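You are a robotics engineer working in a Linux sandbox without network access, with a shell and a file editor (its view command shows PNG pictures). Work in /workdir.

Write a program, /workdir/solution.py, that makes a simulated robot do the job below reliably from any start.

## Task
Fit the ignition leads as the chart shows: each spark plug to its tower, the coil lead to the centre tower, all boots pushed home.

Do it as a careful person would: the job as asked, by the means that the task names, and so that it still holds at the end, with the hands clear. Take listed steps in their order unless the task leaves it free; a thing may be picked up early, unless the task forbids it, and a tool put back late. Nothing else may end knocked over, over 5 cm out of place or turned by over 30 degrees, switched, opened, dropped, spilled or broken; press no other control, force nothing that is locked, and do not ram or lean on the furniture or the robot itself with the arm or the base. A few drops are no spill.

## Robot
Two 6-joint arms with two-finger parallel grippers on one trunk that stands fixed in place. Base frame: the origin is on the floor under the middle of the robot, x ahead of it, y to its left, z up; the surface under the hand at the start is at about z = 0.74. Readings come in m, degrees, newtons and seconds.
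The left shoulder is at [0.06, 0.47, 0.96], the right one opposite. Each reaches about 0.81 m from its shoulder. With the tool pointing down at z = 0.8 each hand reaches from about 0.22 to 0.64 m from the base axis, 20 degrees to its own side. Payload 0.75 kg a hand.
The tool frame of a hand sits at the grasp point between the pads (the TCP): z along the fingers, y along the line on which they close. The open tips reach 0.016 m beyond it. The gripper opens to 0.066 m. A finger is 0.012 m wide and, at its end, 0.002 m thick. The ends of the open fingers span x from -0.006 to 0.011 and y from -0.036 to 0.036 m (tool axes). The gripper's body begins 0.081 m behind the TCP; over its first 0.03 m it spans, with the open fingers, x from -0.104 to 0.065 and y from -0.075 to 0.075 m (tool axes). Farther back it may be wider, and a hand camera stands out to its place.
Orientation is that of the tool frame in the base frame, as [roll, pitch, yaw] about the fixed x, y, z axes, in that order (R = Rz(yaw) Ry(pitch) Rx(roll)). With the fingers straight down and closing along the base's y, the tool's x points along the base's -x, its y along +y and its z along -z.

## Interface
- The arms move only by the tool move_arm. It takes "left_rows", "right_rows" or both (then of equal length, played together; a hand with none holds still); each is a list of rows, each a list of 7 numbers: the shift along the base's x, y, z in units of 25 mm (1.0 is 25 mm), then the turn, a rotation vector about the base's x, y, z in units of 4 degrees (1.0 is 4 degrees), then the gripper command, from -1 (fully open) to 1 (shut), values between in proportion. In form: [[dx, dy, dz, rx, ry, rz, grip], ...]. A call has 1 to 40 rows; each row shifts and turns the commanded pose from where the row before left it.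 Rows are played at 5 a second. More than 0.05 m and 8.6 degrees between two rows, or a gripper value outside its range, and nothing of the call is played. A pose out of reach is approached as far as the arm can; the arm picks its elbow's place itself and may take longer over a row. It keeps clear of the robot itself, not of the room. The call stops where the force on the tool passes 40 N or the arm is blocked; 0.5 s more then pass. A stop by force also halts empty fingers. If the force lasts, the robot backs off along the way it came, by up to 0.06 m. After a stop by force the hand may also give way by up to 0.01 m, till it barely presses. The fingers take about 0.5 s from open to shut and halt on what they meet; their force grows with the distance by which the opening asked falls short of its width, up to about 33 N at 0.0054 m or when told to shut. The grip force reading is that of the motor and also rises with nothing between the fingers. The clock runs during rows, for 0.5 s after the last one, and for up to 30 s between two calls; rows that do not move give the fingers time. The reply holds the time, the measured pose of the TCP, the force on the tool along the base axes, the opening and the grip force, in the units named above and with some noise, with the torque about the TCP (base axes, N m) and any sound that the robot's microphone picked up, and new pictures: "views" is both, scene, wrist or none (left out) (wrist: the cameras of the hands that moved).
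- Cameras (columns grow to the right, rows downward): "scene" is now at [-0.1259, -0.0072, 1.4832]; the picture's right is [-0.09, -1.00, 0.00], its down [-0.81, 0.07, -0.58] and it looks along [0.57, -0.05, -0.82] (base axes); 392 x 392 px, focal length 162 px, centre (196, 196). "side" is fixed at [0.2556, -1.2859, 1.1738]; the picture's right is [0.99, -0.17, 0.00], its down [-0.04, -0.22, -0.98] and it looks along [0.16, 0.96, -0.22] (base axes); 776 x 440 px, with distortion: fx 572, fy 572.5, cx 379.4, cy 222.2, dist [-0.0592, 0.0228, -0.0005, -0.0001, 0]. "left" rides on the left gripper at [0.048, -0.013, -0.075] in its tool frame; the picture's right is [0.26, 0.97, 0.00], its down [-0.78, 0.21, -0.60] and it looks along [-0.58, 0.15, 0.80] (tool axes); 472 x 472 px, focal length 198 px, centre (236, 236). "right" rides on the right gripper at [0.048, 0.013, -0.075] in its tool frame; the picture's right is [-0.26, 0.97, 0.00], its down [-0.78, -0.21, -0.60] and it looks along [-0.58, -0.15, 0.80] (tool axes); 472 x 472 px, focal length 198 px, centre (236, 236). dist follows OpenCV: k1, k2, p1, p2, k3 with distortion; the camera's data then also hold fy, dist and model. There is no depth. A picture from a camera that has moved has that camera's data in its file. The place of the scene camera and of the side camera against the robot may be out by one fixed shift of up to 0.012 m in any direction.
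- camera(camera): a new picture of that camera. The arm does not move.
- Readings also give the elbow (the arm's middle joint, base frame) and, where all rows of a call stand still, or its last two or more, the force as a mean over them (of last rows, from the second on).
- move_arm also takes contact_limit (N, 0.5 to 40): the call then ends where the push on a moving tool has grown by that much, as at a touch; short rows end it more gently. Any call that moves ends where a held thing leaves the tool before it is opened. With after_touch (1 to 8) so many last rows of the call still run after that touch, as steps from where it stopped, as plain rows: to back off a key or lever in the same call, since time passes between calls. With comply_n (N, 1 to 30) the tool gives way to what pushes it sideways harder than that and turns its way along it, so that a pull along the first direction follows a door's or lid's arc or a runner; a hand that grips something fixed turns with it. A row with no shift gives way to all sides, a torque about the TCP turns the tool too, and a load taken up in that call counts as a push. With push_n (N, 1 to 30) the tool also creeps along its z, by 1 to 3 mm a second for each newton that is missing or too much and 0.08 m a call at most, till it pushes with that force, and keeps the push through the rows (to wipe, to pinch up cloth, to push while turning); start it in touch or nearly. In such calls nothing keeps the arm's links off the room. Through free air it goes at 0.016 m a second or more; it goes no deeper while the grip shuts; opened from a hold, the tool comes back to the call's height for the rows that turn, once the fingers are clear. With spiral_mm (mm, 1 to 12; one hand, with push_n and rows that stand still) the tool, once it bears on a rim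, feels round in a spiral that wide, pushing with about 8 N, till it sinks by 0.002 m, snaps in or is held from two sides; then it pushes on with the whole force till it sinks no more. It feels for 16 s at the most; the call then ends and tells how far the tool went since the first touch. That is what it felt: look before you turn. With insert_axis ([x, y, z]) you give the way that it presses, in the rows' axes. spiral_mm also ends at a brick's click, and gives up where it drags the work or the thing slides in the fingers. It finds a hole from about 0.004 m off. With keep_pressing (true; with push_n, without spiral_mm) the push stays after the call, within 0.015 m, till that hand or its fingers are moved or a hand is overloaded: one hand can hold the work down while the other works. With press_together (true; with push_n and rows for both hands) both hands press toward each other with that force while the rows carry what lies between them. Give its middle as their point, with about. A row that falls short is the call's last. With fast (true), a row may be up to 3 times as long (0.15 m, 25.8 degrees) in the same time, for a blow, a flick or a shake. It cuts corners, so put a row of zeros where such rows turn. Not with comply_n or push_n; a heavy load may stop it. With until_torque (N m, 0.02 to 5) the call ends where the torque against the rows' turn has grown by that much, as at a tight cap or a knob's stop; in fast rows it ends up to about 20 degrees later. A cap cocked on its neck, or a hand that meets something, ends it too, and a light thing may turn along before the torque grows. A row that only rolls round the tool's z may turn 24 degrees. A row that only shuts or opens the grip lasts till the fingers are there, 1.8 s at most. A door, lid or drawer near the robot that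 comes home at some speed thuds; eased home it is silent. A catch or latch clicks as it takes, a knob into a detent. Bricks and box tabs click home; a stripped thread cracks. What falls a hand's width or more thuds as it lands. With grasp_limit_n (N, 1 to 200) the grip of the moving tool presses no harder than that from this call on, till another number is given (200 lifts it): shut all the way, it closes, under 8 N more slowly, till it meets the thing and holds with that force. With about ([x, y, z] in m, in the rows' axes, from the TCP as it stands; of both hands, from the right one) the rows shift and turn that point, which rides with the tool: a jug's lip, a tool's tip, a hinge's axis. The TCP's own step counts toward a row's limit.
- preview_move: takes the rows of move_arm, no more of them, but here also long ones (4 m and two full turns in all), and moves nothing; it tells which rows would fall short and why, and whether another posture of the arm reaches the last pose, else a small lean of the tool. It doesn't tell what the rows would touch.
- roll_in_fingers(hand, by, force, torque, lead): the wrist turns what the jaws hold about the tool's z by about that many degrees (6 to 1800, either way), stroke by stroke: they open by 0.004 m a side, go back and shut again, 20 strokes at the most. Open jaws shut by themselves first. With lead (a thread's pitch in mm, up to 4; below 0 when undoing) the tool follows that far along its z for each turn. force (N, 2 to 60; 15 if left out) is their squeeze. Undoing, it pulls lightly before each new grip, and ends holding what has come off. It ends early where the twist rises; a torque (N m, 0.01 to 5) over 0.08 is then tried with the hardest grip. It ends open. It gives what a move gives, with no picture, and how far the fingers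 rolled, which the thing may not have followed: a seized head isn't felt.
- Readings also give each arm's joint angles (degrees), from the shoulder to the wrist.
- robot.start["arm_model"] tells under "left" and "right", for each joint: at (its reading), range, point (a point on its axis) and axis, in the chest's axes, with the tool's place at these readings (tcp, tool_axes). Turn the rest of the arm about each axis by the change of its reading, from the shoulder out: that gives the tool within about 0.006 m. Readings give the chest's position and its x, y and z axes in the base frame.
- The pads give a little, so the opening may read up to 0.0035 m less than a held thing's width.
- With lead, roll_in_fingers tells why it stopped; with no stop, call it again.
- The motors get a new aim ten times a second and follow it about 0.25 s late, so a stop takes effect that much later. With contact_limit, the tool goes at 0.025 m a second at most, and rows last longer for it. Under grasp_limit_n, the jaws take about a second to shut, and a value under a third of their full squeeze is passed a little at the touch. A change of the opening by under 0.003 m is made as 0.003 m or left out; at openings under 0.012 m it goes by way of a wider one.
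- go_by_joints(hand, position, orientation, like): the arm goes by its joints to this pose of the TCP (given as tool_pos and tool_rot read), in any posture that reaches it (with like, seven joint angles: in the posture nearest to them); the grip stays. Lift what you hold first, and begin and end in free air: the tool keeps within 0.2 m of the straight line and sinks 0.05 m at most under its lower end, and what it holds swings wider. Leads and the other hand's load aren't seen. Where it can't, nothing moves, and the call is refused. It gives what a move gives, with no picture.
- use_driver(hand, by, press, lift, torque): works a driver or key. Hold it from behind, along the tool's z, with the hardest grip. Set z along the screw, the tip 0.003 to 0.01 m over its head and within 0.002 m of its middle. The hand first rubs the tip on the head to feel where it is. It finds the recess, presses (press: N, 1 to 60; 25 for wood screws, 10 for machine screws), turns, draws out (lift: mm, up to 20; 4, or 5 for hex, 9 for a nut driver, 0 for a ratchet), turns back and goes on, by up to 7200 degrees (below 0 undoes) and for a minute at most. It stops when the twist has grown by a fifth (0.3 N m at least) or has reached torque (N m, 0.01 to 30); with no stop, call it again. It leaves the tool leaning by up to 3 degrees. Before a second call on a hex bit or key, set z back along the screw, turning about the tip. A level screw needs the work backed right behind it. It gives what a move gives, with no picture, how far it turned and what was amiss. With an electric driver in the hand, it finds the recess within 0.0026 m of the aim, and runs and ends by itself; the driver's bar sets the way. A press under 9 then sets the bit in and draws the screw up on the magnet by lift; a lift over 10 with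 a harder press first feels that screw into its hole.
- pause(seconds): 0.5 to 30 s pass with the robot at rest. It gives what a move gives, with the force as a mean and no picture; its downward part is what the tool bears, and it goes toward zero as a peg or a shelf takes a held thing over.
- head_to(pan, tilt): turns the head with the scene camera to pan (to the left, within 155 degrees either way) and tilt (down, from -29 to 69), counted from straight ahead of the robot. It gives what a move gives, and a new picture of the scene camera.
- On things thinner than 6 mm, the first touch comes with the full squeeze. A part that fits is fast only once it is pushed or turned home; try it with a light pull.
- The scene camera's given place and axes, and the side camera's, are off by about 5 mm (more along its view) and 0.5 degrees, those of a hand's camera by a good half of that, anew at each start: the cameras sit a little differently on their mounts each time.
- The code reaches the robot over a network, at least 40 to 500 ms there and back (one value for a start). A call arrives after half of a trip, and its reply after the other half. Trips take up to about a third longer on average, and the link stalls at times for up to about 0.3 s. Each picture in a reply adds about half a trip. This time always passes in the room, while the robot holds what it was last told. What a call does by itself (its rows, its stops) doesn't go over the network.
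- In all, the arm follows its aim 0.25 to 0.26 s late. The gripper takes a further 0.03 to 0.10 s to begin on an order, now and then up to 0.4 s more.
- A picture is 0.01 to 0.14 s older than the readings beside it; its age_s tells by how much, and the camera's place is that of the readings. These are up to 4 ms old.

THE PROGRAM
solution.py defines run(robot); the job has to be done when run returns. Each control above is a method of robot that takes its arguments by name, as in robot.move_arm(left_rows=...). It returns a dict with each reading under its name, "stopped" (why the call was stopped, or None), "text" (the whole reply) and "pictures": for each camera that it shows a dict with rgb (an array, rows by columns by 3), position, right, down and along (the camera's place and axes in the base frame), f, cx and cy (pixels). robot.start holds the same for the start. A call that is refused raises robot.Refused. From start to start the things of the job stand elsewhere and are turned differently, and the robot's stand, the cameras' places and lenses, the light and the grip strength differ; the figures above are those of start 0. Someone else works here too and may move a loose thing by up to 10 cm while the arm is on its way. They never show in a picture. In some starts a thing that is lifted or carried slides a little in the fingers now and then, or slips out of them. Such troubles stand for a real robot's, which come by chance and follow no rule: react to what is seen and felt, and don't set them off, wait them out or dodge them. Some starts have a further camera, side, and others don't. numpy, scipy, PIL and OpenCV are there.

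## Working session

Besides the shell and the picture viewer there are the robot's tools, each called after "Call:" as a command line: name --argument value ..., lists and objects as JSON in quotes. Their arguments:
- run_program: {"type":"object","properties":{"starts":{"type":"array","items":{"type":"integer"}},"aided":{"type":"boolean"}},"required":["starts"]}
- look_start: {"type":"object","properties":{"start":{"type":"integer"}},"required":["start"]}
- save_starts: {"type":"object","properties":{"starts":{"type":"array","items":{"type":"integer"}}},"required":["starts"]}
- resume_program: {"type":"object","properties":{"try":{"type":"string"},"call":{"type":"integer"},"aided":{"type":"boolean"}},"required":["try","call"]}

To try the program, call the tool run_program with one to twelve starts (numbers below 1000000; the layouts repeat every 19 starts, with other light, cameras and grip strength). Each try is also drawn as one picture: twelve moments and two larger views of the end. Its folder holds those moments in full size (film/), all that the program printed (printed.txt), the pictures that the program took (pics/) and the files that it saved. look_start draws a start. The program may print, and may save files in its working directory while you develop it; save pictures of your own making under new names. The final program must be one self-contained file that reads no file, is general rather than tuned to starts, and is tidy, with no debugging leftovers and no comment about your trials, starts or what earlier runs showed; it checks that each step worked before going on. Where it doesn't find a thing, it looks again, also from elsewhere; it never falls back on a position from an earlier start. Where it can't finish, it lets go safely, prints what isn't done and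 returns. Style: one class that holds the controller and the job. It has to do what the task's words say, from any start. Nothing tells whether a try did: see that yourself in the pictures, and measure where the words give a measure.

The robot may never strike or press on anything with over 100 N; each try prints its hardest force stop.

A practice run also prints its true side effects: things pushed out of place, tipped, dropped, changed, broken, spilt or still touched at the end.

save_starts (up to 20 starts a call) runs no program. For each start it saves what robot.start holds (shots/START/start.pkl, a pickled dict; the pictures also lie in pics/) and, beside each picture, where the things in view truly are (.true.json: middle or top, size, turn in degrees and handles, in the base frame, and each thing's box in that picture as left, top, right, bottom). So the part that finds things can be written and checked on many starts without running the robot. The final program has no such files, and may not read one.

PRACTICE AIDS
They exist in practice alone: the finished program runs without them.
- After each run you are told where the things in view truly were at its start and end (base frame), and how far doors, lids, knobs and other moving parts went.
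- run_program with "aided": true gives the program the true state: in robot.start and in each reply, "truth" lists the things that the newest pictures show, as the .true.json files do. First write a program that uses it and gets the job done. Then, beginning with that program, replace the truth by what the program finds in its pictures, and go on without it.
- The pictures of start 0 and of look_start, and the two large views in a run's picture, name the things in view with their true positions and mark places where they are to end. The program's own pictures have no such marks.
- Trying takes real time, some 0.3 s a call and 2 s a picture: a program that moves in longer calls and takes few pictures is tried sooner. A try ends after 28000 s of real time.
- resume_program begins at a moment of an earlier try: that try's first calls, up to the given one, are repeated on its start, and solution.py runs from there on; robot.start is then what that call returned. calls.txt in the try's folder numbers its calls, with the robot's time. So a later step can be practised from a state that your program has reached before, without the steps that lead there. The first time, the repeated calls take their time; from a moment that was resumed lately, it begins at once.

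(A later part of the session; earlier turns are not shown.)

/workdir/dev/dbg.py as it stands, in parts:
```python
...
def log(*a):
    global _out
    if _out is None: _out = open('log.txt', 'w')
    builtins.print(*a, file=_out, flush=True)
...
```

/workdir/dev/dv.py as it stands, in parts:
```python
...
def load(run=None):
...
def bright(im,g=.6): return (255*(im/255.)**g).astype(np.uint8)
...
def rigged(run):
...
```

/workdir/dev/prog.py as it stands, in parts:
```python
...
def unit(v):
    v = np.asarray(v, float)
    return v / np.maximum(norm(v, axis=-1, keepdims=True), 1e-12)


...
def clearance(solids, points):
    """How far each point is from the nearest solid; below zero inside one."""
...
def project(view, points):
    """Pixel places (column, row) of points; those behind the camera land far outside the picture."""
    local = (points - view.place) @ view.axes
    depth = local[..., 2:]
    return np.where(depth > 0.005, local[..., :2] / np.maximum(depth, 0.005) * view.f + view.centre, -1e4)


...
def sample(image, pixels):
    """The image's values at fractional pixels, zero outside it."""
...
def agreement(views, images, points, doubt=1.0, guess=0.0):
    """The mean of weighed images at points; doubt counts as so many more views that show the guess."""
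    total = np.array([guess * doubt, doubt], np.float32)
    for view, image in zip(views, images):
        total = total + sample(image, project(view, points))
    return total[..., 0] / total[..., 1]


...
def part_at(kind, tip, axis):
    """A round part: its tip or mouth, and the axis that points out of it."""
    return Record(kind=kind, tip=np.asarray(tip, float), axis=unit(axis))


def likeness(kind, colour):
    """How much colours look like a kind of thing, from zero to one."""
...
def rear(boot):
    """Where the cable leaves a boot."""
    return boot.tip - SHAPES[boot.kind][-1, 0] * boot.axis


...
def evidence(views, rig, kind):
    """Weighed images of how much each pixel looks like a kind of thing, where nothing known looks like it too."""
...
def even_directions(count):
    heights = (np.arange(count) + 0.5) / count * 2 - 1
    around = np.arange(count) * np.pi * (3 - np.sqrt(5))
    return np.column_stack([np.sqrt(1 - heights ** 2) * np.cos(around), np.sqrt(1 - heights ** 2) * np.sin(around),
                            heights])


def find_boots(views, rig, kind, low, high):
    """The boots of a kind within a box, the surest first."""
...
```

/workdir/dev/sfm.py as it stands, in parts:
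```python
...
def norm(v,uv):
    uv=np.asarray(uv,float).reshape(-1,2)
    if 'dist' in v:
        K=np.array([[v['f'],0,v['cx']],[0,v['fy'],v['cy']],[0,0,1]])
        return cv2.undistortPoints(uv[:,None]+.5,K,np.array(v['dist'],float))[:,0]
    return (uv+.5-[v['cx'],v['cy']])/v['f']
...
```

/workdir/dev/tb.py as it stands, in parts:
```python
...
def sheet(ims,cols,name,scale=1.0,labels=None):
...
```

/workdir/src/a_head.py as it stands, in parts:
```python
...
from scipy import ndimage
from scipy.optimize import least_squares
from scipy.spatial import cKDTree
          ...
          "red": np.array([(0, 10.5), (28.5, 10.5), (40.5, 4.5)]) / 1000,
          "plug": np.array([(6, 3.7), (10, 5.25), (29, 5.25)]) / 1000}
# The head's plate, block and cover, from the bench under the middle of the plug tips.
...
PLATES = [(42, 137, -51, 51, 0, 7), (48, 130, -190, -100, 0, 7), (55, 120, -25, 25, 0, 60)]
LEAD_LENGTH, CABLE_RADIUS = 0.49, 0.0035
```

```bash
cd /workdir && cat src/m_motion.py dev/dbg.py dev/build.sh
```

```text
class Setback(Exception):
    """A step did not work as it should."""


class LeadFitter:
    """The controller of both arms, and the job."""

    def __init__(self, robot):
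        self.robot = robot
        self.reading = robot.start
        self.arms = {hand: self.make_arm(hand) for hand in HANDS}
        self.table = 0.74

    # ------------------------------------------------------------------------------------------- moving

    def make_arm(self, hand):
        model, chest = self.reading["arm_model"][hand], np.array(self.reading["chest position"])
        arm = Record(
            axes=unit(np.array(model["axis"])[JOINTS]), points=np.array(model["point"])[JOINTS] + chest,
            rest=np.radians(model["at"])[JOINTS], limits=np.radians(np.array(model["range"])[JOINTS] + [3, -3]),
            tool=(np.array(model["tcp"]) + chest, Rotation.from_matrix(np.transpose(model["tool_axes"])).as_matrix()),
            errors=np.zeros(12), grip=-1.0, way=np.zeros(6), bias=np.zeros(6), white=np.float32(128))
        arm.q = self.read_joints(hand, arm)
        arm.goal, arm.command = arm.q.copy(), forward(arm, arm.q)[:2]
        return arm

    def read_joints(self, hand, arm):
        """The joint readings, sharpened by the finer reading of the tool's place."""
        q = np.radians(self.reading[hand + "_joint angles"])[JOINTS]
        place, _, jacobian, _ = forward(arm, q)
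        linear = jacobian[:3]
        gain = linear.T @ np.linalg.inv(linear @ linear.T + 0.02 * np.eye(3))
        return q + gain @ (self.reading[hand + "_tool_pos"] - place)

    def note(self, reply):
        self.reading = reply
        for hand, arm in self.arms.items():
            arm.q = self.read_joints(hand, arm)
        return reply

    def pose(self, hand):
        """The tool's true place and orientation."""
        arm = self.arms[hand]
        return forward(arm, arm.q + arm.errors[:6])[:2]

    def opening(self, hand):
        return self.reading[hand + "_opening"]

    def solve(self, hand, pose, near=None):
        """The joint readings at which the tool truly has a pose, or None."""
        arm = self.arms[hand]
        q = inverse(arm, pose, (arm.q if near is None else near) + arm.errors[:6])
        return None if q is None else q - arm.errors[:6]

    def joint_path(self, hand, poses, step):
        """Joint readings along straight lines through poses, row by row."""
        last, q, path = self.pose(hand), self.arms[hand].q, []
        for pose in poses:
            span = max(norm(pose[0] - last[0]) / step, norm(spin_between(last[1], pose[1])) / np.radians(6))
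            count = max(1, int(np.ceil(span)))
            for k in range(1, count + 1):
                q = self.solve(hand, between(last, pose, k / count), q)
                if q is None:
                    raise Setback(f"the {hand} hand cannot reach {np.round(pose[0], 2)}")
                path.append(q)
            last = pose
        return path

    def play(self, commands, rest=0, **options):
        """Sends joint commands (a list for each hand that moves) as rows, followed by rows that stand still."""
        count = max(map(len, commands.values()))
        rows = {hand: [] for hand in commands}
        for k in range(count):
            ends = {hand: forward(self.arms[hand], qs[min(k, len(qs) - 1)])[:2] for hand, qs in commands.items()}
            steps = {hand: np.r_[(end[0] - self.arms[hand].command[0]) / 0.025,
                                 np.degrees(spin_between(self.arms[hand].command[1], end[1])) / 4]
                     for hand, end in ends.items()}
            parts = int(max(max(norm(step[:3]), norm(step[3:])) for step in steps.values()) / 1.98) + 1
            for hand, step in steps.items():
                rows[hand] += [[*map(float, step / parts), self.arms[hand].grip]] * parts
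                self.arms[hand].command = ends[hand]
        for hand in rows:
            rows[hand] += [[0.0] * 6 + [self.arms[hand].grip]] * rest
        total = len(next(iter(rows.values())))
        for first in range(0, total, 40):
            self.note(self.robot.move_arm(**{hand + "_rows": part[first:first + 40] for hand, part in rows.items()},
                                          **options))
            if self.reading["stopped"]:
                for hand in rows:
                    arm = self.arms[hand]
                    arm.command, arm.goal = forward(arm, arm.q)[:2], arm.q.copy()
                    arm.way, arm.bias = np.zeros(6), np.zeros(6)
                raise Setback(f"a move was stopped: {self.reading['stopped']}")

    def follow(self, paths, rest=0, learn=True):
        """Runs along joint paths, with each command leading its joint by the friction that holds it back."""
        commands = {}
        for hand, path in paths.items():
            arm, last, commands[hand] = self.arms[hand], self.arms[hand].q, []
            for q in path:
                moved = np.abs(q - last) > np.radians(0.04)
                arm.way = np.where(moved, np.sign(q - last), arm.way)
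                last = np.where(moved, q, last)
                commands[hand].append(q + arm.bias + arm.way * JOINT_PLAY)
            arm.goal = path[-1]
        self.play(commands, rest)
        for hand in paths if learn else ():
            arm = self.arms[hand]
            arm.bias += np.clip(arm.goal - arm.q, -0.02, 0.02)

    def move(self, step=0.03, rest=0, learn=True, **routes):
        """Takes each named hand through its list of true poses."""
        self.follow({hand: self.joint_path(hand, poses, step) for hand, poses in routes.items()}, rest, learn)

    def settle(self, hand, pose, tolerance=0.0007):
        """Corrects the tool's pose till it is within a tolerance, and tells whether it got there."""
        for _ in range(6):
            place, R = self.pose(hand)
            if norm(pose[0] - place) < tolerance and norm(spin_between(R, pose[1])) < np.radians(1):
                return True
            self.move(**{hand: [pose]})
        return norm(pose[0] - self.pose(hand)[0]) < 2 * tolerance

    def set_fingers(self, **openings):
        """Opens each named hand to a width; zero shuts it with the whole force."""
        for hand, width in openings.items():
            self.arms[hand].grip = float(np.clip(1 - 2 * width / FULL_OPENING, -1, 1))
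        self.stand_still(openings, rows=2)

    def stand_still(self, hands, rows=1, **options):
        still = {hand + "_rows": [[0.0] * 6 + [self.arms[hand].grip]] * rows for hand in hands}
        self.note(self.robot.move_arm(**still, **options))

    # ------------------------------------------------------------------------------------------ looking

    def look(self, *hands):
        """Pictures from the cameras of the named hands at rest, with their true poses."""
        self.stand_still(hands, views="wrist")
        views = []
        for hand in hands:
            picture = self.reading["pictures"][hand]
            axes = Rotation.from_matrix(np.column_stack([picture["right"], picture["down"], picture["along"]]))
            views.append(Record(hand=hand, q=self.arms[hand].q, opening=self.opening(hand), rgb=picture["rgb"],
                                f=picture["f"], centre=np.array([picture["cx"], picture["cy"]]) - 0.5, features=None,
                                postures={name: arm.q for name, arm in self.arms.items()},
                                read_place=np.array(picture["position"]), read_axes=axes.as_matrix()))
            self.place_view(views[-1])
        return views

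    def place_view(self, view):
        arm = self.arms[view.hand]
        view.place, view.axes = camera_pose(arm, view, arm.errors)
        view.tool = forward(arm, view.q + arm.errors[:6])[:2]
        solids = {hand: arm_solids(own, view.postures[hand] + own.errors[:6]) for hand, own in self.arms.items()}
        view.free = clear_of_fingers(view) * clear_of(view, solids[OTHER[view.hand]] + solids[view.hand][:1])
        view.evidence = {}
        view.colour = view.rgb.astype(np.float32) / arm.white

    def calibrate(self, views):
        """Finds the errors of the joint readings and camera mounts that make the views agree, and the table's height."""
        for view in views:
            view.features = view.features or find_features(view)
        spread = np.tile(np.r_[[0.05] * 6, [0.003] * 3, [0.005] * 3], 2)
        errors = np.concatenate([self.arms[hand].errors for hand in HANDS])
        for tolerance, scales in ((12, (12, 4, 1.5)), (0.8, (0.4,)))[int(errors.any()):]:
            pairs = [(i, j, *match_features(views[i], views[j], tolerance))
                     for i, j in combinations(range(len(views)), 2)]
            pairs = [pair for pair in pairs if len(pair[2]) >= 8]
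            if len(pairs) < len(views):
                raise Setback("the pictures have too little in common to calibrate the arms")
            first, second = (np.concatenate([np.full(len(pair[2]), pair[k]) for pair in pairs]) for k in (0, 1))
            lines_a, lines_b = (np.concatenate([pair[k] for pair in pairs]) for k in (2, 3))

            def matched_rays(trial):
                poses = [camera_pose(self.arms[v.hand], v, trial.reshape(2, 12)[HANDS.index(v.hand)]) for v in views]
                places, axes = map(np.array, zip(*poses))
                return (places[first], np.einsum("nij,nj->ni", axes[first], lines_a),
                        places[second], np.einsum("nij,nj->ni", axes[second], lines_b))

            def misses(trial, scale):
                start_a, along_a, start_b, along_b = matched_rays(trial)
                pixels = epipolar_errors(start_b - start_a, along_a, along_b) * views[0].f
                return np.r_[np.sign(pixels) * np.sqrt(np.log1p((pixels / scale) ** 2)), trial / spread]

            for scale in scales:
                errors = least_squares(misses, errors, x_scale=spread, args=(scale,), max_nfev=12, ftol=1e-5).x
            for hand, own in zip(HANDS, errors.reshape(2, 12)):
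                self.arms[hand].errors = own
            for view in views:
                self.place_view(view)
        start_a, along_a, start_b, along_b = matched_rays(errors)
        points, apart, reach = meeting_points(start_a, along_a, start_b, along_b)
        sure = (apart < 0.0006) & (reach > 0.05) & (reach < 0.45) & ((along_a * along_b).sum(1) < 0.97)
        heights = points[sure & (np.abs(points[:, 2] - self.table) < 0.03), 2]
        for width in (0.01, 0.003, 0.0015, 0.001, 0.001, 0.001):
            self.table = np.average(heights, weights=np.exp(-0.5 * ((heights - self.table) / width) ** 2) + 1e-12)
        return points[sure]

    def balance_colours(self, views):
        """Takes the bench top as each camera's neutral grey."""
        bench = box_points((0.29, -0.45, self.table), (0.46, 0.45, self.table + 0.005), 0.01)
        for hand, arm in self.arms.items():
            shades = [sample(view.rgb, pixels)[sample(view.free, pixels) > 0.99]
                      for view in views if view.hand == hand for pixels in [project(view, bench)]]
            arm.white = np.median(np.concatenate(shades), 0).astype(np.float32)
        for view in views:
            self.place_view(view)

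    def tour(self):
        """Looks over the bench from above with both hands, in postures varied enough to calibrate the arms."""
        views = []
        for x, y, height, heading, tilt, roll in (
                (0.33, 0.17, 0.30, -15, 5, 0), (0.38, 0.14, 0.24, -15, -12, -8), (0.33, 0.14, 0.20, -10, 15, -10),
                (0.32, 0.20, 0.21, 35, 10, 0), (0.37, 0.30, 0.19, 20, -10, 10), (0.42, 0.36, 0.22, -15, -12, 0),
                (0.40, 0.38, 0.20, -65, 10, 0), (0.30, 0.30, 0.22, -30, 15, 0)):
            self.move(**{hand: [(np.array([x, y * side, self.table + height]),
                                 leaning(heading * side, tilt, roll * side))] for hand, side in SIDE.items()})
            views += self.look(*HANDS)
        return views


import pickle, time, traceback, builtins
np.set_printoptions(precision=4, suppress=True, linewidth=170)
_out = None
def log(*a):
    global _out
    if _out is None: _out = open('log.txt', 'w')
    builtins.print(*a, file=_out, flush=True)
class Dbg(LeadFitter):
    def __init__(s, robot):
        s.shots = []; s.data = {}; s.truths = [robot.start.get('truth')]
        super().__init__(robot)
    def note(s, r):
        super().note(r)
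        t = r.get('text', '')
        extra = [l for l in t.split('\n') if not any(l.startswith(k) for k in ('t:', 'left_', 'right_', 'left joints', 'right joints', 'chest', 'head pan', 'truth'))]
        if any(extra) or r.get('stopped'): log('   [reply]', r.get('t'), r.get('stopped'), [e[:200] for e in extra if e])
        return r
    def look(s, *hands):
        V = super().look(*hands)
        for v in V: v.n = len(s.shots); v.t = s.reading.get('t'); v.truth = s.reading.get('truth'); s.shots.append(v)
        return V
    def err(s, tag, h, pose):
        p, R = s.pose(h)
        log(f"{s.reading['t']:6.1f}", tag, h, 'err', ((p - pose[0]) * 1000).round(1), np.degrees(spin_between(pose[1], R)).round(1), 'F', s.reading[h + '_force'], 'open', s.opening(h))
    def dump(s):
        keep = ('hand postures q opening rgb f centre read_place read_axes place axes tool n t truth').split()
        pickle.dump(dict(views=[{k: getattr(v, k) for k in keep} for v in s.shots], arms={h: vars(a) for h, a in s.arms.items()}, table=s.table, data=s.data, start={k: v for k, v in s.robot.start.items() if k != 'pictures'}), open('dump.pkl', 'wb'))
def run(robot):
    s = Dbg(robot)
    try: experiment(s)
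    except Exception: log(traceback.format_exc()); builtins.print(traceback.format_exc()[-600:])
    finally: s.dump()
#!/bin/bash
# build.sh [experiment file]: dev build with logging; without an argument the final build
cd /workdir
cat src/*.py > dev/prog.py
if [ -n "$1" ]; then cat dev/prog.py dev/dbg.py dev/$1 > solution.py; else cp dev/prog.py solution.py; fi
python3 -m py_compile solution.py && rm -rf __pycache__
```

```bash
cd /workdir && cat dev/x3.py dev/dv.py
```

```text
A = np.array
def survey(s):
    V = s.tour(); s.calibrate(V); s.balance_colours(V)
    for l, r in (((A([.43,.22,.93]), leaning(-20,-15)), (A([.45,-.28,.93]), leaning(35,0))),
                 ((A([.38,.18,.86]), leaning(0,10,-10)), (A([.45,-.22,.92]), leaning(0,10))),
                 ((A([.37,.05,.87]), leaning(-10,12,-20)), (A([.48,-.22,.94]), leaning(0,-10,15))),
                 ((A([.42,.07,.93]), leaning(-30,-5,-15)), (A([.44,-.19,.93]), leaning(-25,5)))):
        s.move(left=[l], right=[r]); V += s.look(*HANDS)
    s.calibrate(V)
    s.cap = find_cap(V); r = find_plug_row(V, s.cap)
    s.plugs = fit_parts(V, [part_at('plug', p, r.axis) for p in r.tips], (.004,.003,.002,.001))
    s.data['cap'] = vars(s.cap); s.data['plugs'] = [vars(p) for p in s.plugs]
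    return V
def hold(kind, alpha, depth, z0):
    al = np.radians(alpha); a = A([-np.sin(al), 0, np.cos(al)])
    return part_at(kind, A([.003, 0, z0]) + a * depth, a)
def tool_for(held, tip, axis, roll=0):
    R = turn(axis, roll) @ frame_along(axis) @ np.column_stack([held.axis, Y * 1., np.cross(held.axis, Y)]).T
    return tip - R @ held.tip, R
def push(s, h, held, tip, axis, depths):
    F = frame_along(axis)
    for d in depths:
        s.move(learn=False, **{h: [tool_for(held, tip + axis * d, axis)]})
        p, R = s.pose(h)
        log(f"{s.reading['t']:6.1f} cmd {d*1000:5.1f} at", ((p + R @ held.tip - tip) @ F * 1000).round(1), 'ang', np.degrees(R @ held.axis @ F)[1:].round(1), 'F', (A(s.reading[h + '_force']) @ F).round(1), s.opening(h))
        if round(d * 1000) % 12 == 0: s.look(h)
        if abs(A(s.reading[h + '_force']) @ axis) > 30: break
def experiment(s):
    V = survey(s)
    B = dict(left=part_at('black', A([.308,.33+.028,.749]), Y), right=part_at('red', A([.313,-.202-.02,.75]), -Y))
    H = dict(left=hold('black', 55, .030, .0115), right=hold('red', 55, .020, .010))
    for h in B: B[h] = fit_parts(V, [B[h]], (.005,.003,.002,.001))[0]; log(vars(B[h]))
    G = {h: tool_for(H[h], B[h].tip, B[h].axis) for h in B}
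    up = lambda p, d: (p[0] + Z * d, p[1])
    s.move(**{h: [up(G[h], .16), up(G[h], .04)] for h in B}); s.set_fingers(left=.036, right=.038); s.look(*HANDS)
    for h in B: s.settle(h, up(G[h], .02)); s.err('above', h, up(G[h], .02))
    s.move(step=.008, **{h: [G[h]] for h in B})
    for h in B: s.err('down', h, G[h])
    s.look(*HANDS); s.set_fingers(left=0, right=0); s.look(*HANDS)
    for h in B: s.err('shut', h, G[h]); log(s.reading[h + '_grip_force'])
    s.move(**{h: [up(G[h], .1)] for h in B}); s.look(*HANDS)
    plug = s.plugs[1]; tower = min(s.cap.ring, key=lambda t: t[2] + t[1] * .5)
    P = dict(left=tool_for(H['left'], plug.tip + plug.axis * .03, -plug.axis), right=tool_for(H['right'], tower + s.cap.axis * .05, -s.cap.axis))
    s.move(**{h: [(P[h][0] - X * .05 + Z * .02, P[h][1]), P[h]] for h in B}); s.look(*HANDS)
    s.data['side'] = [s.robot.camera(camera='scene')['pictures']['scene']['rgb']]
    for h, tip, ax, deep in (('left', plug.tip, -plug.axis, 62), ('right', tower, -s.cap.axis, 50)):
        near = tool_for(H[h], tip - ax * .008, ax)
        s.move(step=.008, **{h: [near]}); s.settle(h, near); s.err('near', h, near); s.look(h)
        push(s, h, H[h], tip, ax, np.r_[np.arange(-6, deep, 3)] / 1000)
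        s.look(h); log('back')
        p, R = s.pose(h); d = (p + R @ H[h].tip - tip) @ ax
        push(s, h, H[h], tip, ax, [d + .005, d, d - .003]); s.look(h)
        s.set_fingers(**{h: .03}); s.look(h); p, R = s.pose(h)
        s.move(**{h: [(p - R[:, 2] * .05, R)]}); s.look(h)
        s.move(**{h: [(p - R[:, 2] * .12 + Y * SIDE[h] * .05, R)]}); s.set_fingers(**{h: .066}); s.look(h)
import sys, glob, pickle, time
sys.path.insert(0,'/workdir/dev')
from prog import *
import prog
from tb import sheet
np.set_printoptions(precision=4, suppress=True, linewidth=170)
def load(run=None):
    d=sorted(glob.glob(f'/workdir/runs/*{run or ""}*/dump.pkl'))[-1] if not (run and run.startswith('/')) else run
    D=pickle.load(open(d,'rb'))
    s=LeadFitter.__new__(LeadFitter); s.arms={h:Record(**a) for h,a in D['arms'].items()}; s.table=D['table']; s.data=D['data']; s.dir=d[:-9]
    V=[Record(**v,features=None) for v in D['views']]
    for v in V:
        if not hasattr(v,'postures'): v.postures={w.hand:w.q for w in V if w.t==v.t}; v.postures.setdefault(OTHER[v.hand],s.arms[OTHER[v.hand]].q)
    for a in s.arms.values(): a.white=getattr(a,'white',np.float32(128))
    for v in V: s.place_view(v)
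    if np.ndim(a.white)==0: s.balance_colours(V[:16])
    return s,V
def plane(v,o,ex,ey,w,h,res):
    G=np.array(o)+np.arange(w)[None,:,None]*res*np.array(ex)+np.arange(h)[:,None,None]*res*np.array(ey)
    return sample(v.rgb,project(v,G))
def grid(im,step):
    im=im.copy()
    for k in range(0,im.shape[1],step): im[::4,k]=(0,255,0) if k%(5*step) else (255,255,0)
    for k in range(0,im.shape[0],step): im[k,::4]=(0,255,0) if k%(5*step) else (255,255,0)
    return im
def bright(im,g=.6): return (255*(im/255.)**g).astype(np.uint8)
import json
def true_boots(T):
    """(kind, centre, axis toward the mouth) from a truth list"""
    out=[]
    for t in T:
        if 'boot' in t['name']: out.append(t)
    return out
def shot_truth(st):
    seen={}
    for f in glob.glob(f'/workdir/shots/{st%19}/pics/*.true.json'):
        for t in json.load(open(f))['things']: seen[(t['name'],tuple(t['centre']))]=t
    return list(seen.values())
def draw_part(im,v,p,col=(0,255,0),sc=1,org=(0,0)):
    pts,_=outline(v,p)
    for u in (project(v,p.tip+pts)+.5-org)*sc-.5:
        if np.abs(u).max()<5000: cv2.circle(im,tuple(np.int32(u*16)),12,col,-1,cv2.LINE_AA,4)
def zoom(v,parts,half=40,sc=4,g=.7,at=None):
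    c=project(v,parts[0].tip-.02*parts[0].axis) if at is None else np.array(at); o=np.int32(np.clip(c,half,472-half))-half
    im=cv2.resize(bright(v.rgb[o[1]:o[1]+2*half,o[0]:o[0]+2*half],g),None,fx=sc,fy=sc,interpolation=cv2.INTER_CUBIC)
    for p,col in zip(parts,[(0,255,0),(0,255,255),(255,0,255),(255,255,0)]*9): draw_part(im,v,p,col,sc,o)
    return im

def rigged(run):
    s,V=load(run); f=f'{s.dir}/rig.pkl'
    import os
    if not os.path.exists(f):
        pts=s.calibrate(V[:24]); c=find_cap(V[:24]); r=find_plug_row(V[:24],c)
        P=fit_parts(V[:24],[part_at('plug',p,r.axis) for p in r.tips],(.004,.003,.002,.001))
        pickle.dump((pts,c,P,s.table,{h:a.errors for h,a in s.arms.items()}),open(f,'wb'))
    s.pts,s.cap,s.plugs,s.table,E=pickle.load(open(f,'rb'))
    for h in E: s.arms[h].errors=E[h]
    for v in V: s.place_view(v)
    s.rig=model_rig(s.plugs,s.cap,s.table,s.pts)
    return s,V
```

View /workdir/runs/008_start3/film.png

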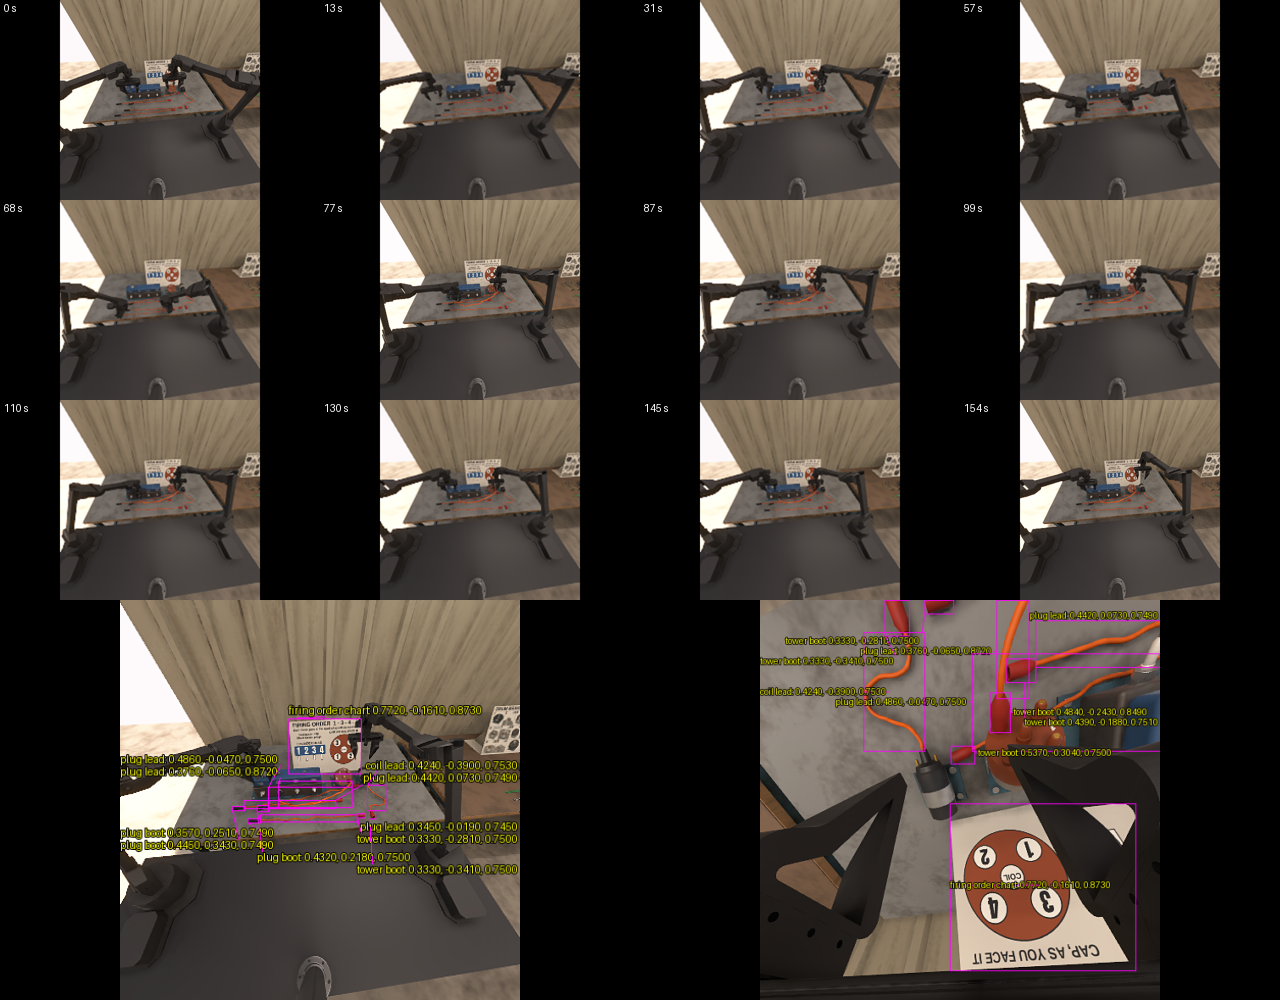

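```bash
cd /workdir && cat dev/tb.py dev/t.py; ls runs/008_start3 runs/008_start3/film | head -40; ls v | tail -30; python3 - <<'E'
import json
T=json.load(open('shots/0/pics/000_scene.true.json'))
print(T.keys())
for t in T['things']: print(t)
E
```

```text
import pickle, json, numpy as np, cv2
from scipy.spatial.transform import Rotation as Rot
def start(i): return pickle.load(open(f'/workdir/shots/{i}/start.pkl','rb'))
def camR(p): 
    R=np.array([p['right'],p['down'],p['along']],float).T
    u,s,vt=np.linalg.svd(R); return u@vt
def ray(p,uv):
    if 'dist' in p:
        K=np.array([[p['f'],0,p['cx']],[0,p['fy'],p['cy']],[0,0,1]])
        x,y=cv2.undistortPoints(np.array([[uv]],float),K,np.array(p['dist'],float))[0,0]
    else: x,y=(uv[0]-p['cx'])/p['f'],(uv[1]-p['cy'])/p['f']
    d=camR(p)@np.array([x,y,1]); return d/np.linalg.norm(d)
def tri(obs):
    A=np.zeros((3,3));b=np.zeros(3)
    for p,uv in obs:
        d=ray(p,uv);M=np.eye(3)-np.outer(d,d);A+=M;b+=M@np.array(p['position'])
    return np.linalg.solve(A,b)
def sheet(ims,cols,name,scale=1.0,labels=None):
    h=max(i.shape[0] for i in ims);w=max(i.shape[1] for i in ims)
    out=[]
    for k,i in enumerate(ims):
        o=np.zeros((h,w,3),np.uint8)
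        if i.ndim==2: i=np.dstack([i]*3)
        o[:i.shape[0],:i.shape[1]]=i
        if scale!=1: o=cv2.resize(o,None,fx=scale,fy=scale,interpolation=cv2.INTER_CUBIC if scale>1 else cv2.INTER_AREA)
        if labels is not None: cv2.putText(o,str(labels[k]),(4,16),0,0.55,(0,255,0),2)
        out.append(o)
    while len(out)%cols: out.append(np.zeros_like(out[0]))
    cv2.imwrite('/workdir/v/'+name+'.png',np.vstack([np.hstack(out[r:r+cols]) for r in range(0,len(out),cols)])[...,::-1])
from dv import *
ims=[];lab=[]
for st in (2,3,5,7,11,13,14,16):
    s,V=rigged(f'007_start{st}'); R=s.rig; W=[V[k] for k in (0,1,2,3,4,5,8,9,10,11,14,15)]
    T=true_boots(shot_truth(st))
    for kind,lo,hi in (('black',(.15,-.1,.66),(.62,.58,.86)),('red',(.15,-.58,.66),(.62,.1,.86))):
        t=time.time(); B=find_boots(W,R,kind,np.array(lo),np.array(hi)); o=[]
        for b in B:
            c=(b.tip+rear(b))/2; d=min((c-np.array(t_['centre']) for t_ in T),key=norm)
            o.append(f"{norm(d)*1000:.0f}mm/{b.sureness:.2f}/{b.found:.2f}/{np.degrees(np.arcsin(b.axis[2])):.0f}")
        print(st,kind,f'{time.time()-t:.1f}s',len(B),' '.join(o))
runs/008_start3:
calls.txt
dump.pkl
film
film.png
log.txt
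pics
printed.txt
solution.py

runs/008_start3/film:
00_0s.png
01_13s.png
02_31s.png
03_57s.png
04_68s.png
05_77s.png
06_87s.png
07_99s.png
08_110s.png
09_130s.png
10_145s.png
11_154s.png
a.png
b.png
left.png
right.png
side0.png
side12.png
side18.png
side6.png
dict_keys(['time_s', 'things'])
{'name': 'plug lead', 'centre': [0.322, 0.073, 0.745], 'corners': [[0.309, -0.171, 0.75], [0.309, -0.171, 0.75], [0.336, 0.317, 0.748], [0.336, 0.317, 0.748]], 'top_z': 0.75, 'box': [130, 207, 222, 212]}
{'name': 'plug boot', 'centre': [0.337, 0.343, 0.749], 'size': [0.019, 0.019, 0.056], 'yaw': -3.0, 'tilt': 90, 'foot_top_z': [0.736, 0.761], 'box': [118, 209, 130, 212]}
{'name': 'tower boot', 'centre': [0.308, -0.189, 0.75], 'size': [0.022, 0.022, 0.04], 'yaw': 177.0, 'tilt': 90, 'foot_top_z': [0.736, 0.764]}
{'name': 'plug lead', 'centre': [0.446, -0.1, 0.745], 'corners': [[0.438, -0.344, 0.75], [0.438, -0.344, 0.75], [0.453, 0.144, 0.748], [0.453, 0.144, 0.748]], 'top_z': 0.75, 'box': [164, 186, 248, 191]}
{'name': 'plug boot', 'centre': [0.454, 0.17, 0.749], 'size': [0.019, 0.019, 0.056], 'yaw': -2.0, 'tilt': 90, 'foot_top_z': [0.736, 0.761]}
{'name': 'tower boot', 'centre': [0.438, -0.362, 0.75], 'size': [0.022, 0.022, 0.04], 'yaw': 178.0, 'tilt': 90, 'foot_top_z': [0.736, 0.764]}
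{'name': 'plug lead', 'centre': [0.478, 0.061, 0.745], 'corners': [[0.48, 0.306, 0.748], [0.476, -0.183, 0.75], [0.476, -0.183, 0.75], [0.48, 0.306, 0.748]], 'top_z': 0.75, 'box': [136, 183, 220, 189]}
{'name': 'plug boot', 'centre': [0.48, 0.332, 0.749], 'size': [0.019, 0.019, 0.056], 'yaw': 0.0, 'tilt': 90, 'foot_top_z': [0.736, 0.761], 'box': [125, 187, 136, 191]}
{'name': 'tower boot', 'centre': [0.476, -0.201, 0.75], 'size': [0.022, 0.022, 0.04], 'yaw': 180.0, 'tilt': 90, 'foot_top_z': [0.736, 0.764]}
{'name': 'plug lead', 'centre': [0.402, 0.092, 0.745], 'corners': [[0.389, 0.336, 0.748], [0.415, -0.151, 0.75], [0.415, -0.151, 0.75], [0.389, 0.336, 0.748]], 'top_z': 0.75, 'box': [128, 191, 216, 203]}
{'name': 'plug boot', 'centre': [0.387, 0.362, 0.749], 'size': [0.019, 0.019, 0.056], 'yaw': 3.0, 'tilt': 90, 'foot_top_z': [0.736, 0.761], 'box': [116, 201, 128, 205]}
{'name': 'tower boot', 'centre': [0.416, -0.169, 0.75], 'size': [0.022, 0.022, 0.04], 'yaw': -177.0, 'tilt': 90, 'foot_top_z': [0.736, 0.764]}
{'name': 'coil lead', 'centre': [0.444, -0.413, 0.753], 'corners': [[0.37, -0.38, 0.75], [0.43, -0.464, 0.744], [0.463, -0.46, 0.744], [0.51, -0.365, 0.781]], 'top_z': 0.782, 'box': [250, 173, 270, 195]}
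{'name': 'tower boot', 'centre': [0.352, -0.38, 0.75], 'size': [0.022, 0.022, 0.04], 'yaw': 88.0, 'tilt': 90, 'foot_top_z': [0.736, 0.764]}
```

```bash
cd /workdir/dev && cat > t.py <<'E'
from dv import *
ims=[];lab=[]
for st in (2,3,5,7,11,13,14,16):
    s,V=rigged(f'007_start{st}')
    G=np.array([.62,.5,s.table+.004])+np.arange(640)[None,:,None]*.0016*-Y+np.arange(260)[:,None,None]*.0016*-X
    acc=np.zeros((260,640,3));w=np.zeros((260,640))+1e-6
    for v in V[:16]:
        p=project(v,G); f=sample(v.free,p)/norm(G-v.place,axis=-1)**6
        acc+=sample(v.rgb,p)*f[...,None]; w+=f
    ims.append(bright((acc/w[...,None]).astype(np.uint8),.8)); lab.append(st)
sheet(ims,2,'mos',labels=lab)
E
python3 t.py
```

```text
(no output)
```

View /workdir/v/mos.png

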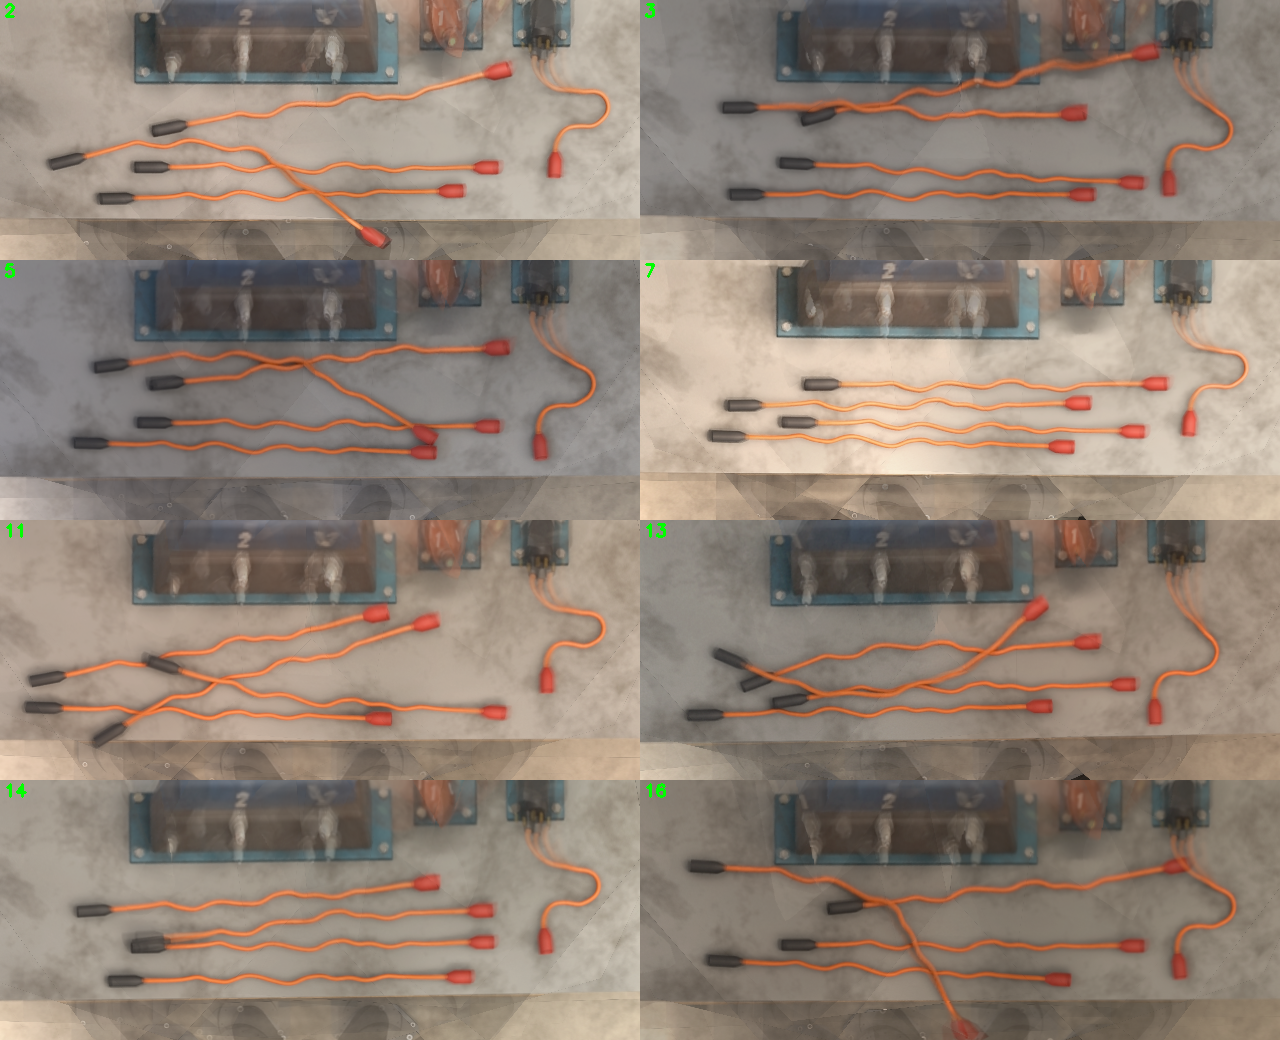

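```bash
cd /workdir && cat > src/e_cables.py <<'E'


def trace(views, rig, end, length):
    """The likeliest courses, a point every centimetre, of the cable that leaves an end, and their scores."""
    images, bends = evidence(views, rig, "cable"), np.vstack([[0, 0, 0]] + [even_directions(14) * k for k in (0.2, 0.5)])
    courses, ways, scores = rear(end)[None, None], -end.axis[None], np.zeros(1)
    for _ in range(round(length / 0.01)):
        onward = unit(ways[:, None] + bends)
        points = courses[:, -1, None] + 0.01 * onward
        gains = (np.log(0.1 + agreement(views, images, points, doubt=0.3, guess=0.3))
                 - 2.5 * ((onward - ways[:, None]) ** 2).sum(-1) - 2 * (clearance([rig.bench], points) < 0.001))
        points, totals = points.reshape(-1, 3), (scores[:, None] + gains).ravel()
        order = np.argsort(-totals)
        cells = np.round(points[order] / 0.004).astype(int) @ [1, 1000, 1000000]
        kept = order[np.sort(np.unique(cells, return_index=True)[1])[:400]]
        courses = np.concatenate([courses[kept // len(bends)], points[kept, None]], 1)
        ways, scores = onward.reshape(-1, 3)[kept], totals[kept]
    return courses, scores


def join_ends(views, rig, blacks, reds):
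    """The leads: black end, red end and the course of the cable between them. An end that isn't seen is None."""
    traced = [trace(views, rig, end, COIL_LEAD_LENGTH if end.kind == "coil" else LEAD_LENGTH) for end in blacks]
    costs = np.full((len(blacks), len(reds) + len(blacks)), 1000.0)
    choices = np.zeros(costs.shape, int)
    for k, (courses, scores) in enumerate(traced):
        costs[k, len(reds) + k] = 15 - scores[0]
        for j, red in enumerate(reds):
            misses = courses[:, -1] - rear(red)
            along = misses @ red.axis
            fits = (along / 0.008) ** 2 + (norm(misses - np.outer(along, red.axis), axis=1) / 0.005) ** 2 - scores
            costs[k, j], choices[k, j] = fits.min(), fits.argmin()
    leads = [Record(black=blacks[k], red=reds[j] if j < len(reds) else None, course=traced[k][0][choices[k, j]],
                    doubt=costs[k, j]) for k, j in zip(*linear_sum_assignment(costs))]
    for red in reds:
        if all(lead.red is not red for lead in leads):
            courses, scores = trace(views, rig, red, COIL_LEAD_LENGTH)
            leads.append(Record(black=None, red=red, course=courses[0, ::-1], doubt=15 - scores[0]))
    return leads
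E
sed -i 's/^from scipy.optimize import least_squares/from scipy.optimize import least_squares, linear_sum_assignment/; s/^LEAD_LENGTH, CABLE_RADIUS = 0.49, 0.0035/LEAD_LENGTH, COIL_LEAD_LENGTH, CABLE_RADIUS = 0.5, 0.29, 0.0035/' src/a_head.py
python3 - <<'E'
p='/workdir/src/a_head.py'; t=open(p).read()
t=t.replace('''          "plug": np.array([(6, 3.7), (10, 5.25), (29, 5.25)]) / 1000}''','''          "plug": np.array([(6, 3.7), (10, 5.25), (29, 5.25)]) / 1000,
          "coil": np.array([(0, 14), (25, 14), (30, 5)]) / 1000}''')
open(p,'w').write(t)
E
dev/build.sh x3.py; cd dev; cat >> dv.py <<'E'
def mosaic(s,V,res=.0016,w=640,h=260,o=(.62,.5)):
    G=np.array([*o,s.table+.004])+np.arange(w)[None,:,None]*res*-Y+np.arange(h)[:,None,None]*res*-X
    acc=np.zeros((h,w,3));wt=np.zeros((h,w))+1e-6
    for v in V:
        p=project(v,G); f=sample(v.free,p)/norm(G-v.place,axis=-1)**6
        acc+=sample(v.rgb,p)*f[...,None]; wt+=f
    return bright((acc/wt[...,None]).astype(np.uint8),.8), (lambda P:(np.array(o)-np.asarray(P)[...,:2])[...,::-1]/res)
COLS=[(0,255,0),(0,255,255),(255,0,255),(255,255,0),(0,80,255),(255,255,255),(0,0,0)]*3
def draw_leads(im,px,L):
    for l,c in zip(L,COLS):
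        cv2.polylines(im,[np.int32(px(l.course)*16)],False,c,1,cv2.LINE_AA,4)
        for e in (l.black,l.red):
            if e is not None: cv2.line(im,*[tuple(np.int32(px(q)*16)) for q in (e.tip,rear(e))],c,3,cv2.LINE_AA,4)
E
cat > t.py <<'E'
from dv import *
ims=[];lab=[]
for st in (2,3,5,7,11,13,14,16):
    s,V=rigged(f'007_start{st}'); R=s.rig; W=[V[k] for k in (0,1,2,3,4,5,8,9,10,11,14,15)]
    B={kind:find_boots(W,R,kind,np.array(lo),np.array(hi)) for kind,lo,hi in (('black',(.15,-.1,.66),(.62,.58,.86)),('red',(.15,-.58,.66),(.62,.1,.86)))}
    t=time.time(); coil=part_at('coil',R.outlet+R.frame[:,0]*.03,R.frame[:,0])
    L=join_ends(W,R,B['black']+[coil],B['red'])
    print(st,f'{time.time()-t:.1f}s',' | '.join(f"{l.doubt:.0f} {getattr(l.black,'sureness',0):.2f} "+(f"{(l.course[-1]-rear(l.red))@l.red.axis*1000:.0f}" if l.red else 'open') for l in L))
    im,px=mosaic(s,V[:16]); draw_leads(im,px,L); ims.append(im); lab.append(st)
sheet(ims,2,'mos',labels=lab)
E
python3 t.py
```

```text
2 1.6s 6 0.91 6 | 5 0.74 8 | 13 0.62 6 | 6 0.53 8 | 15 0.00 -2
3 1.6s 7 0.95 -1 | 4 0.91 4 | 5 0.81 5 | 9 0.71 2 | 10 0.00 4
5 1.6s 6 0.92 7 | 7 0.84 2 | 8 0.83 1 | 7 0.73 3 | 9 0.00 -4
7 2.0s 15 0.82 6 | 34 0.81 open | 23 0.64 5 | 31 0.60 -2 | 19 0.54 4 | 24 0.00 4
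11 2.1s 4 0.91 6 | 14 0.90 6 | 19 0.81 open | 5 0.81 5 | 11 0.70 0 | 15 0.00 -9
13 1.7s 4 0.91 5 | 5 0.80 3 | 5 0.59 -6 | 5 0.57 2 | 9 0.00 0
14 2.0s 9 0.84 5 | 19 0.70 open | 5 0.69 8 | 7 0.52 5 | 6 0.51 7 | 13 0.00 7
16 1.7s 6 0.95 -2 | 6 0.94 3 | 6 0.83 8 | 8 0.76 3 | 9 0.00 -1
```

View /workdir/v/mos.png

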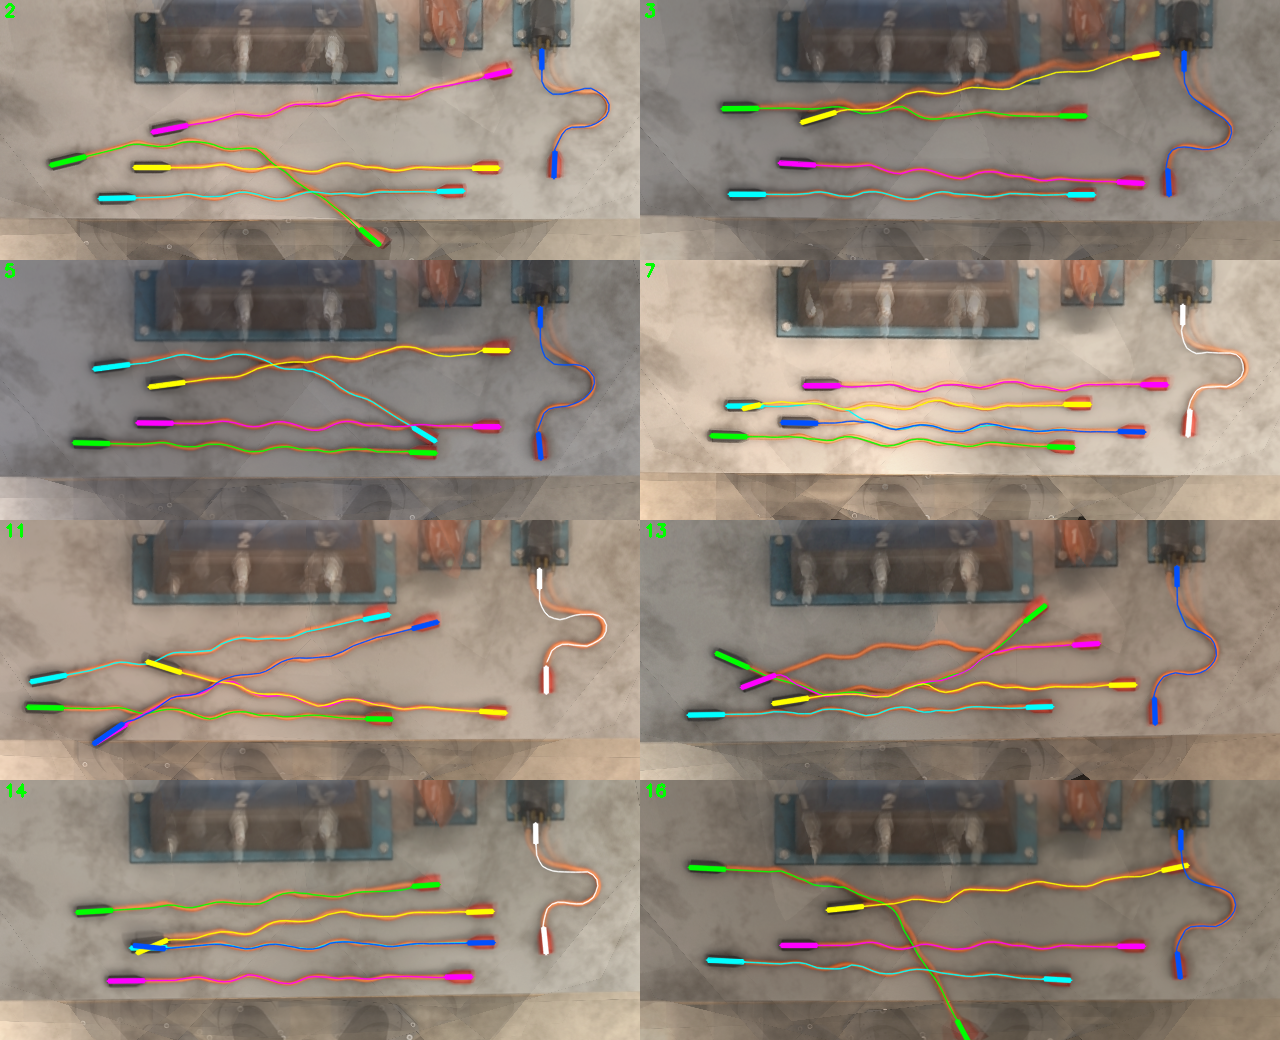

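```bash
cd /workdir/dev && cat > t.py <<'E'
from dv import *
ims=[];lab=[]
for st in (7,11,14,13):
    s,V=rigged(f'007_start{st}'); R=s.rig
    for k in (8,14):
        v=V[k]; c=project(v,np.array([.34,.3,.75])); o=np.int32(np.clip(c-[110,80],0,[252,312]))
        cut=lambda im:im[o[1]:o[1]+160,o[0]:o[0]+220]
        ims+= [cut(v.rgb),cut(np.uint8(255*likeness('black',v.colour)*v.free))]; lab+=[st,'']
        print(st,s.arms['left'].white)
sheet(ims,4,'blk',1.5,labels=lab)
E
python3 t.py
```

```text
7 [221.5 188.  163. ]
7 [221.5 188.  163. ]
11 [164. 135. 117.]
11 [164. 135. 117.]
14 [149. 132. 118.]
14 [149. 132. 118.]
13 [118. 104.  95.]
13 [118. 104.  95.]
```

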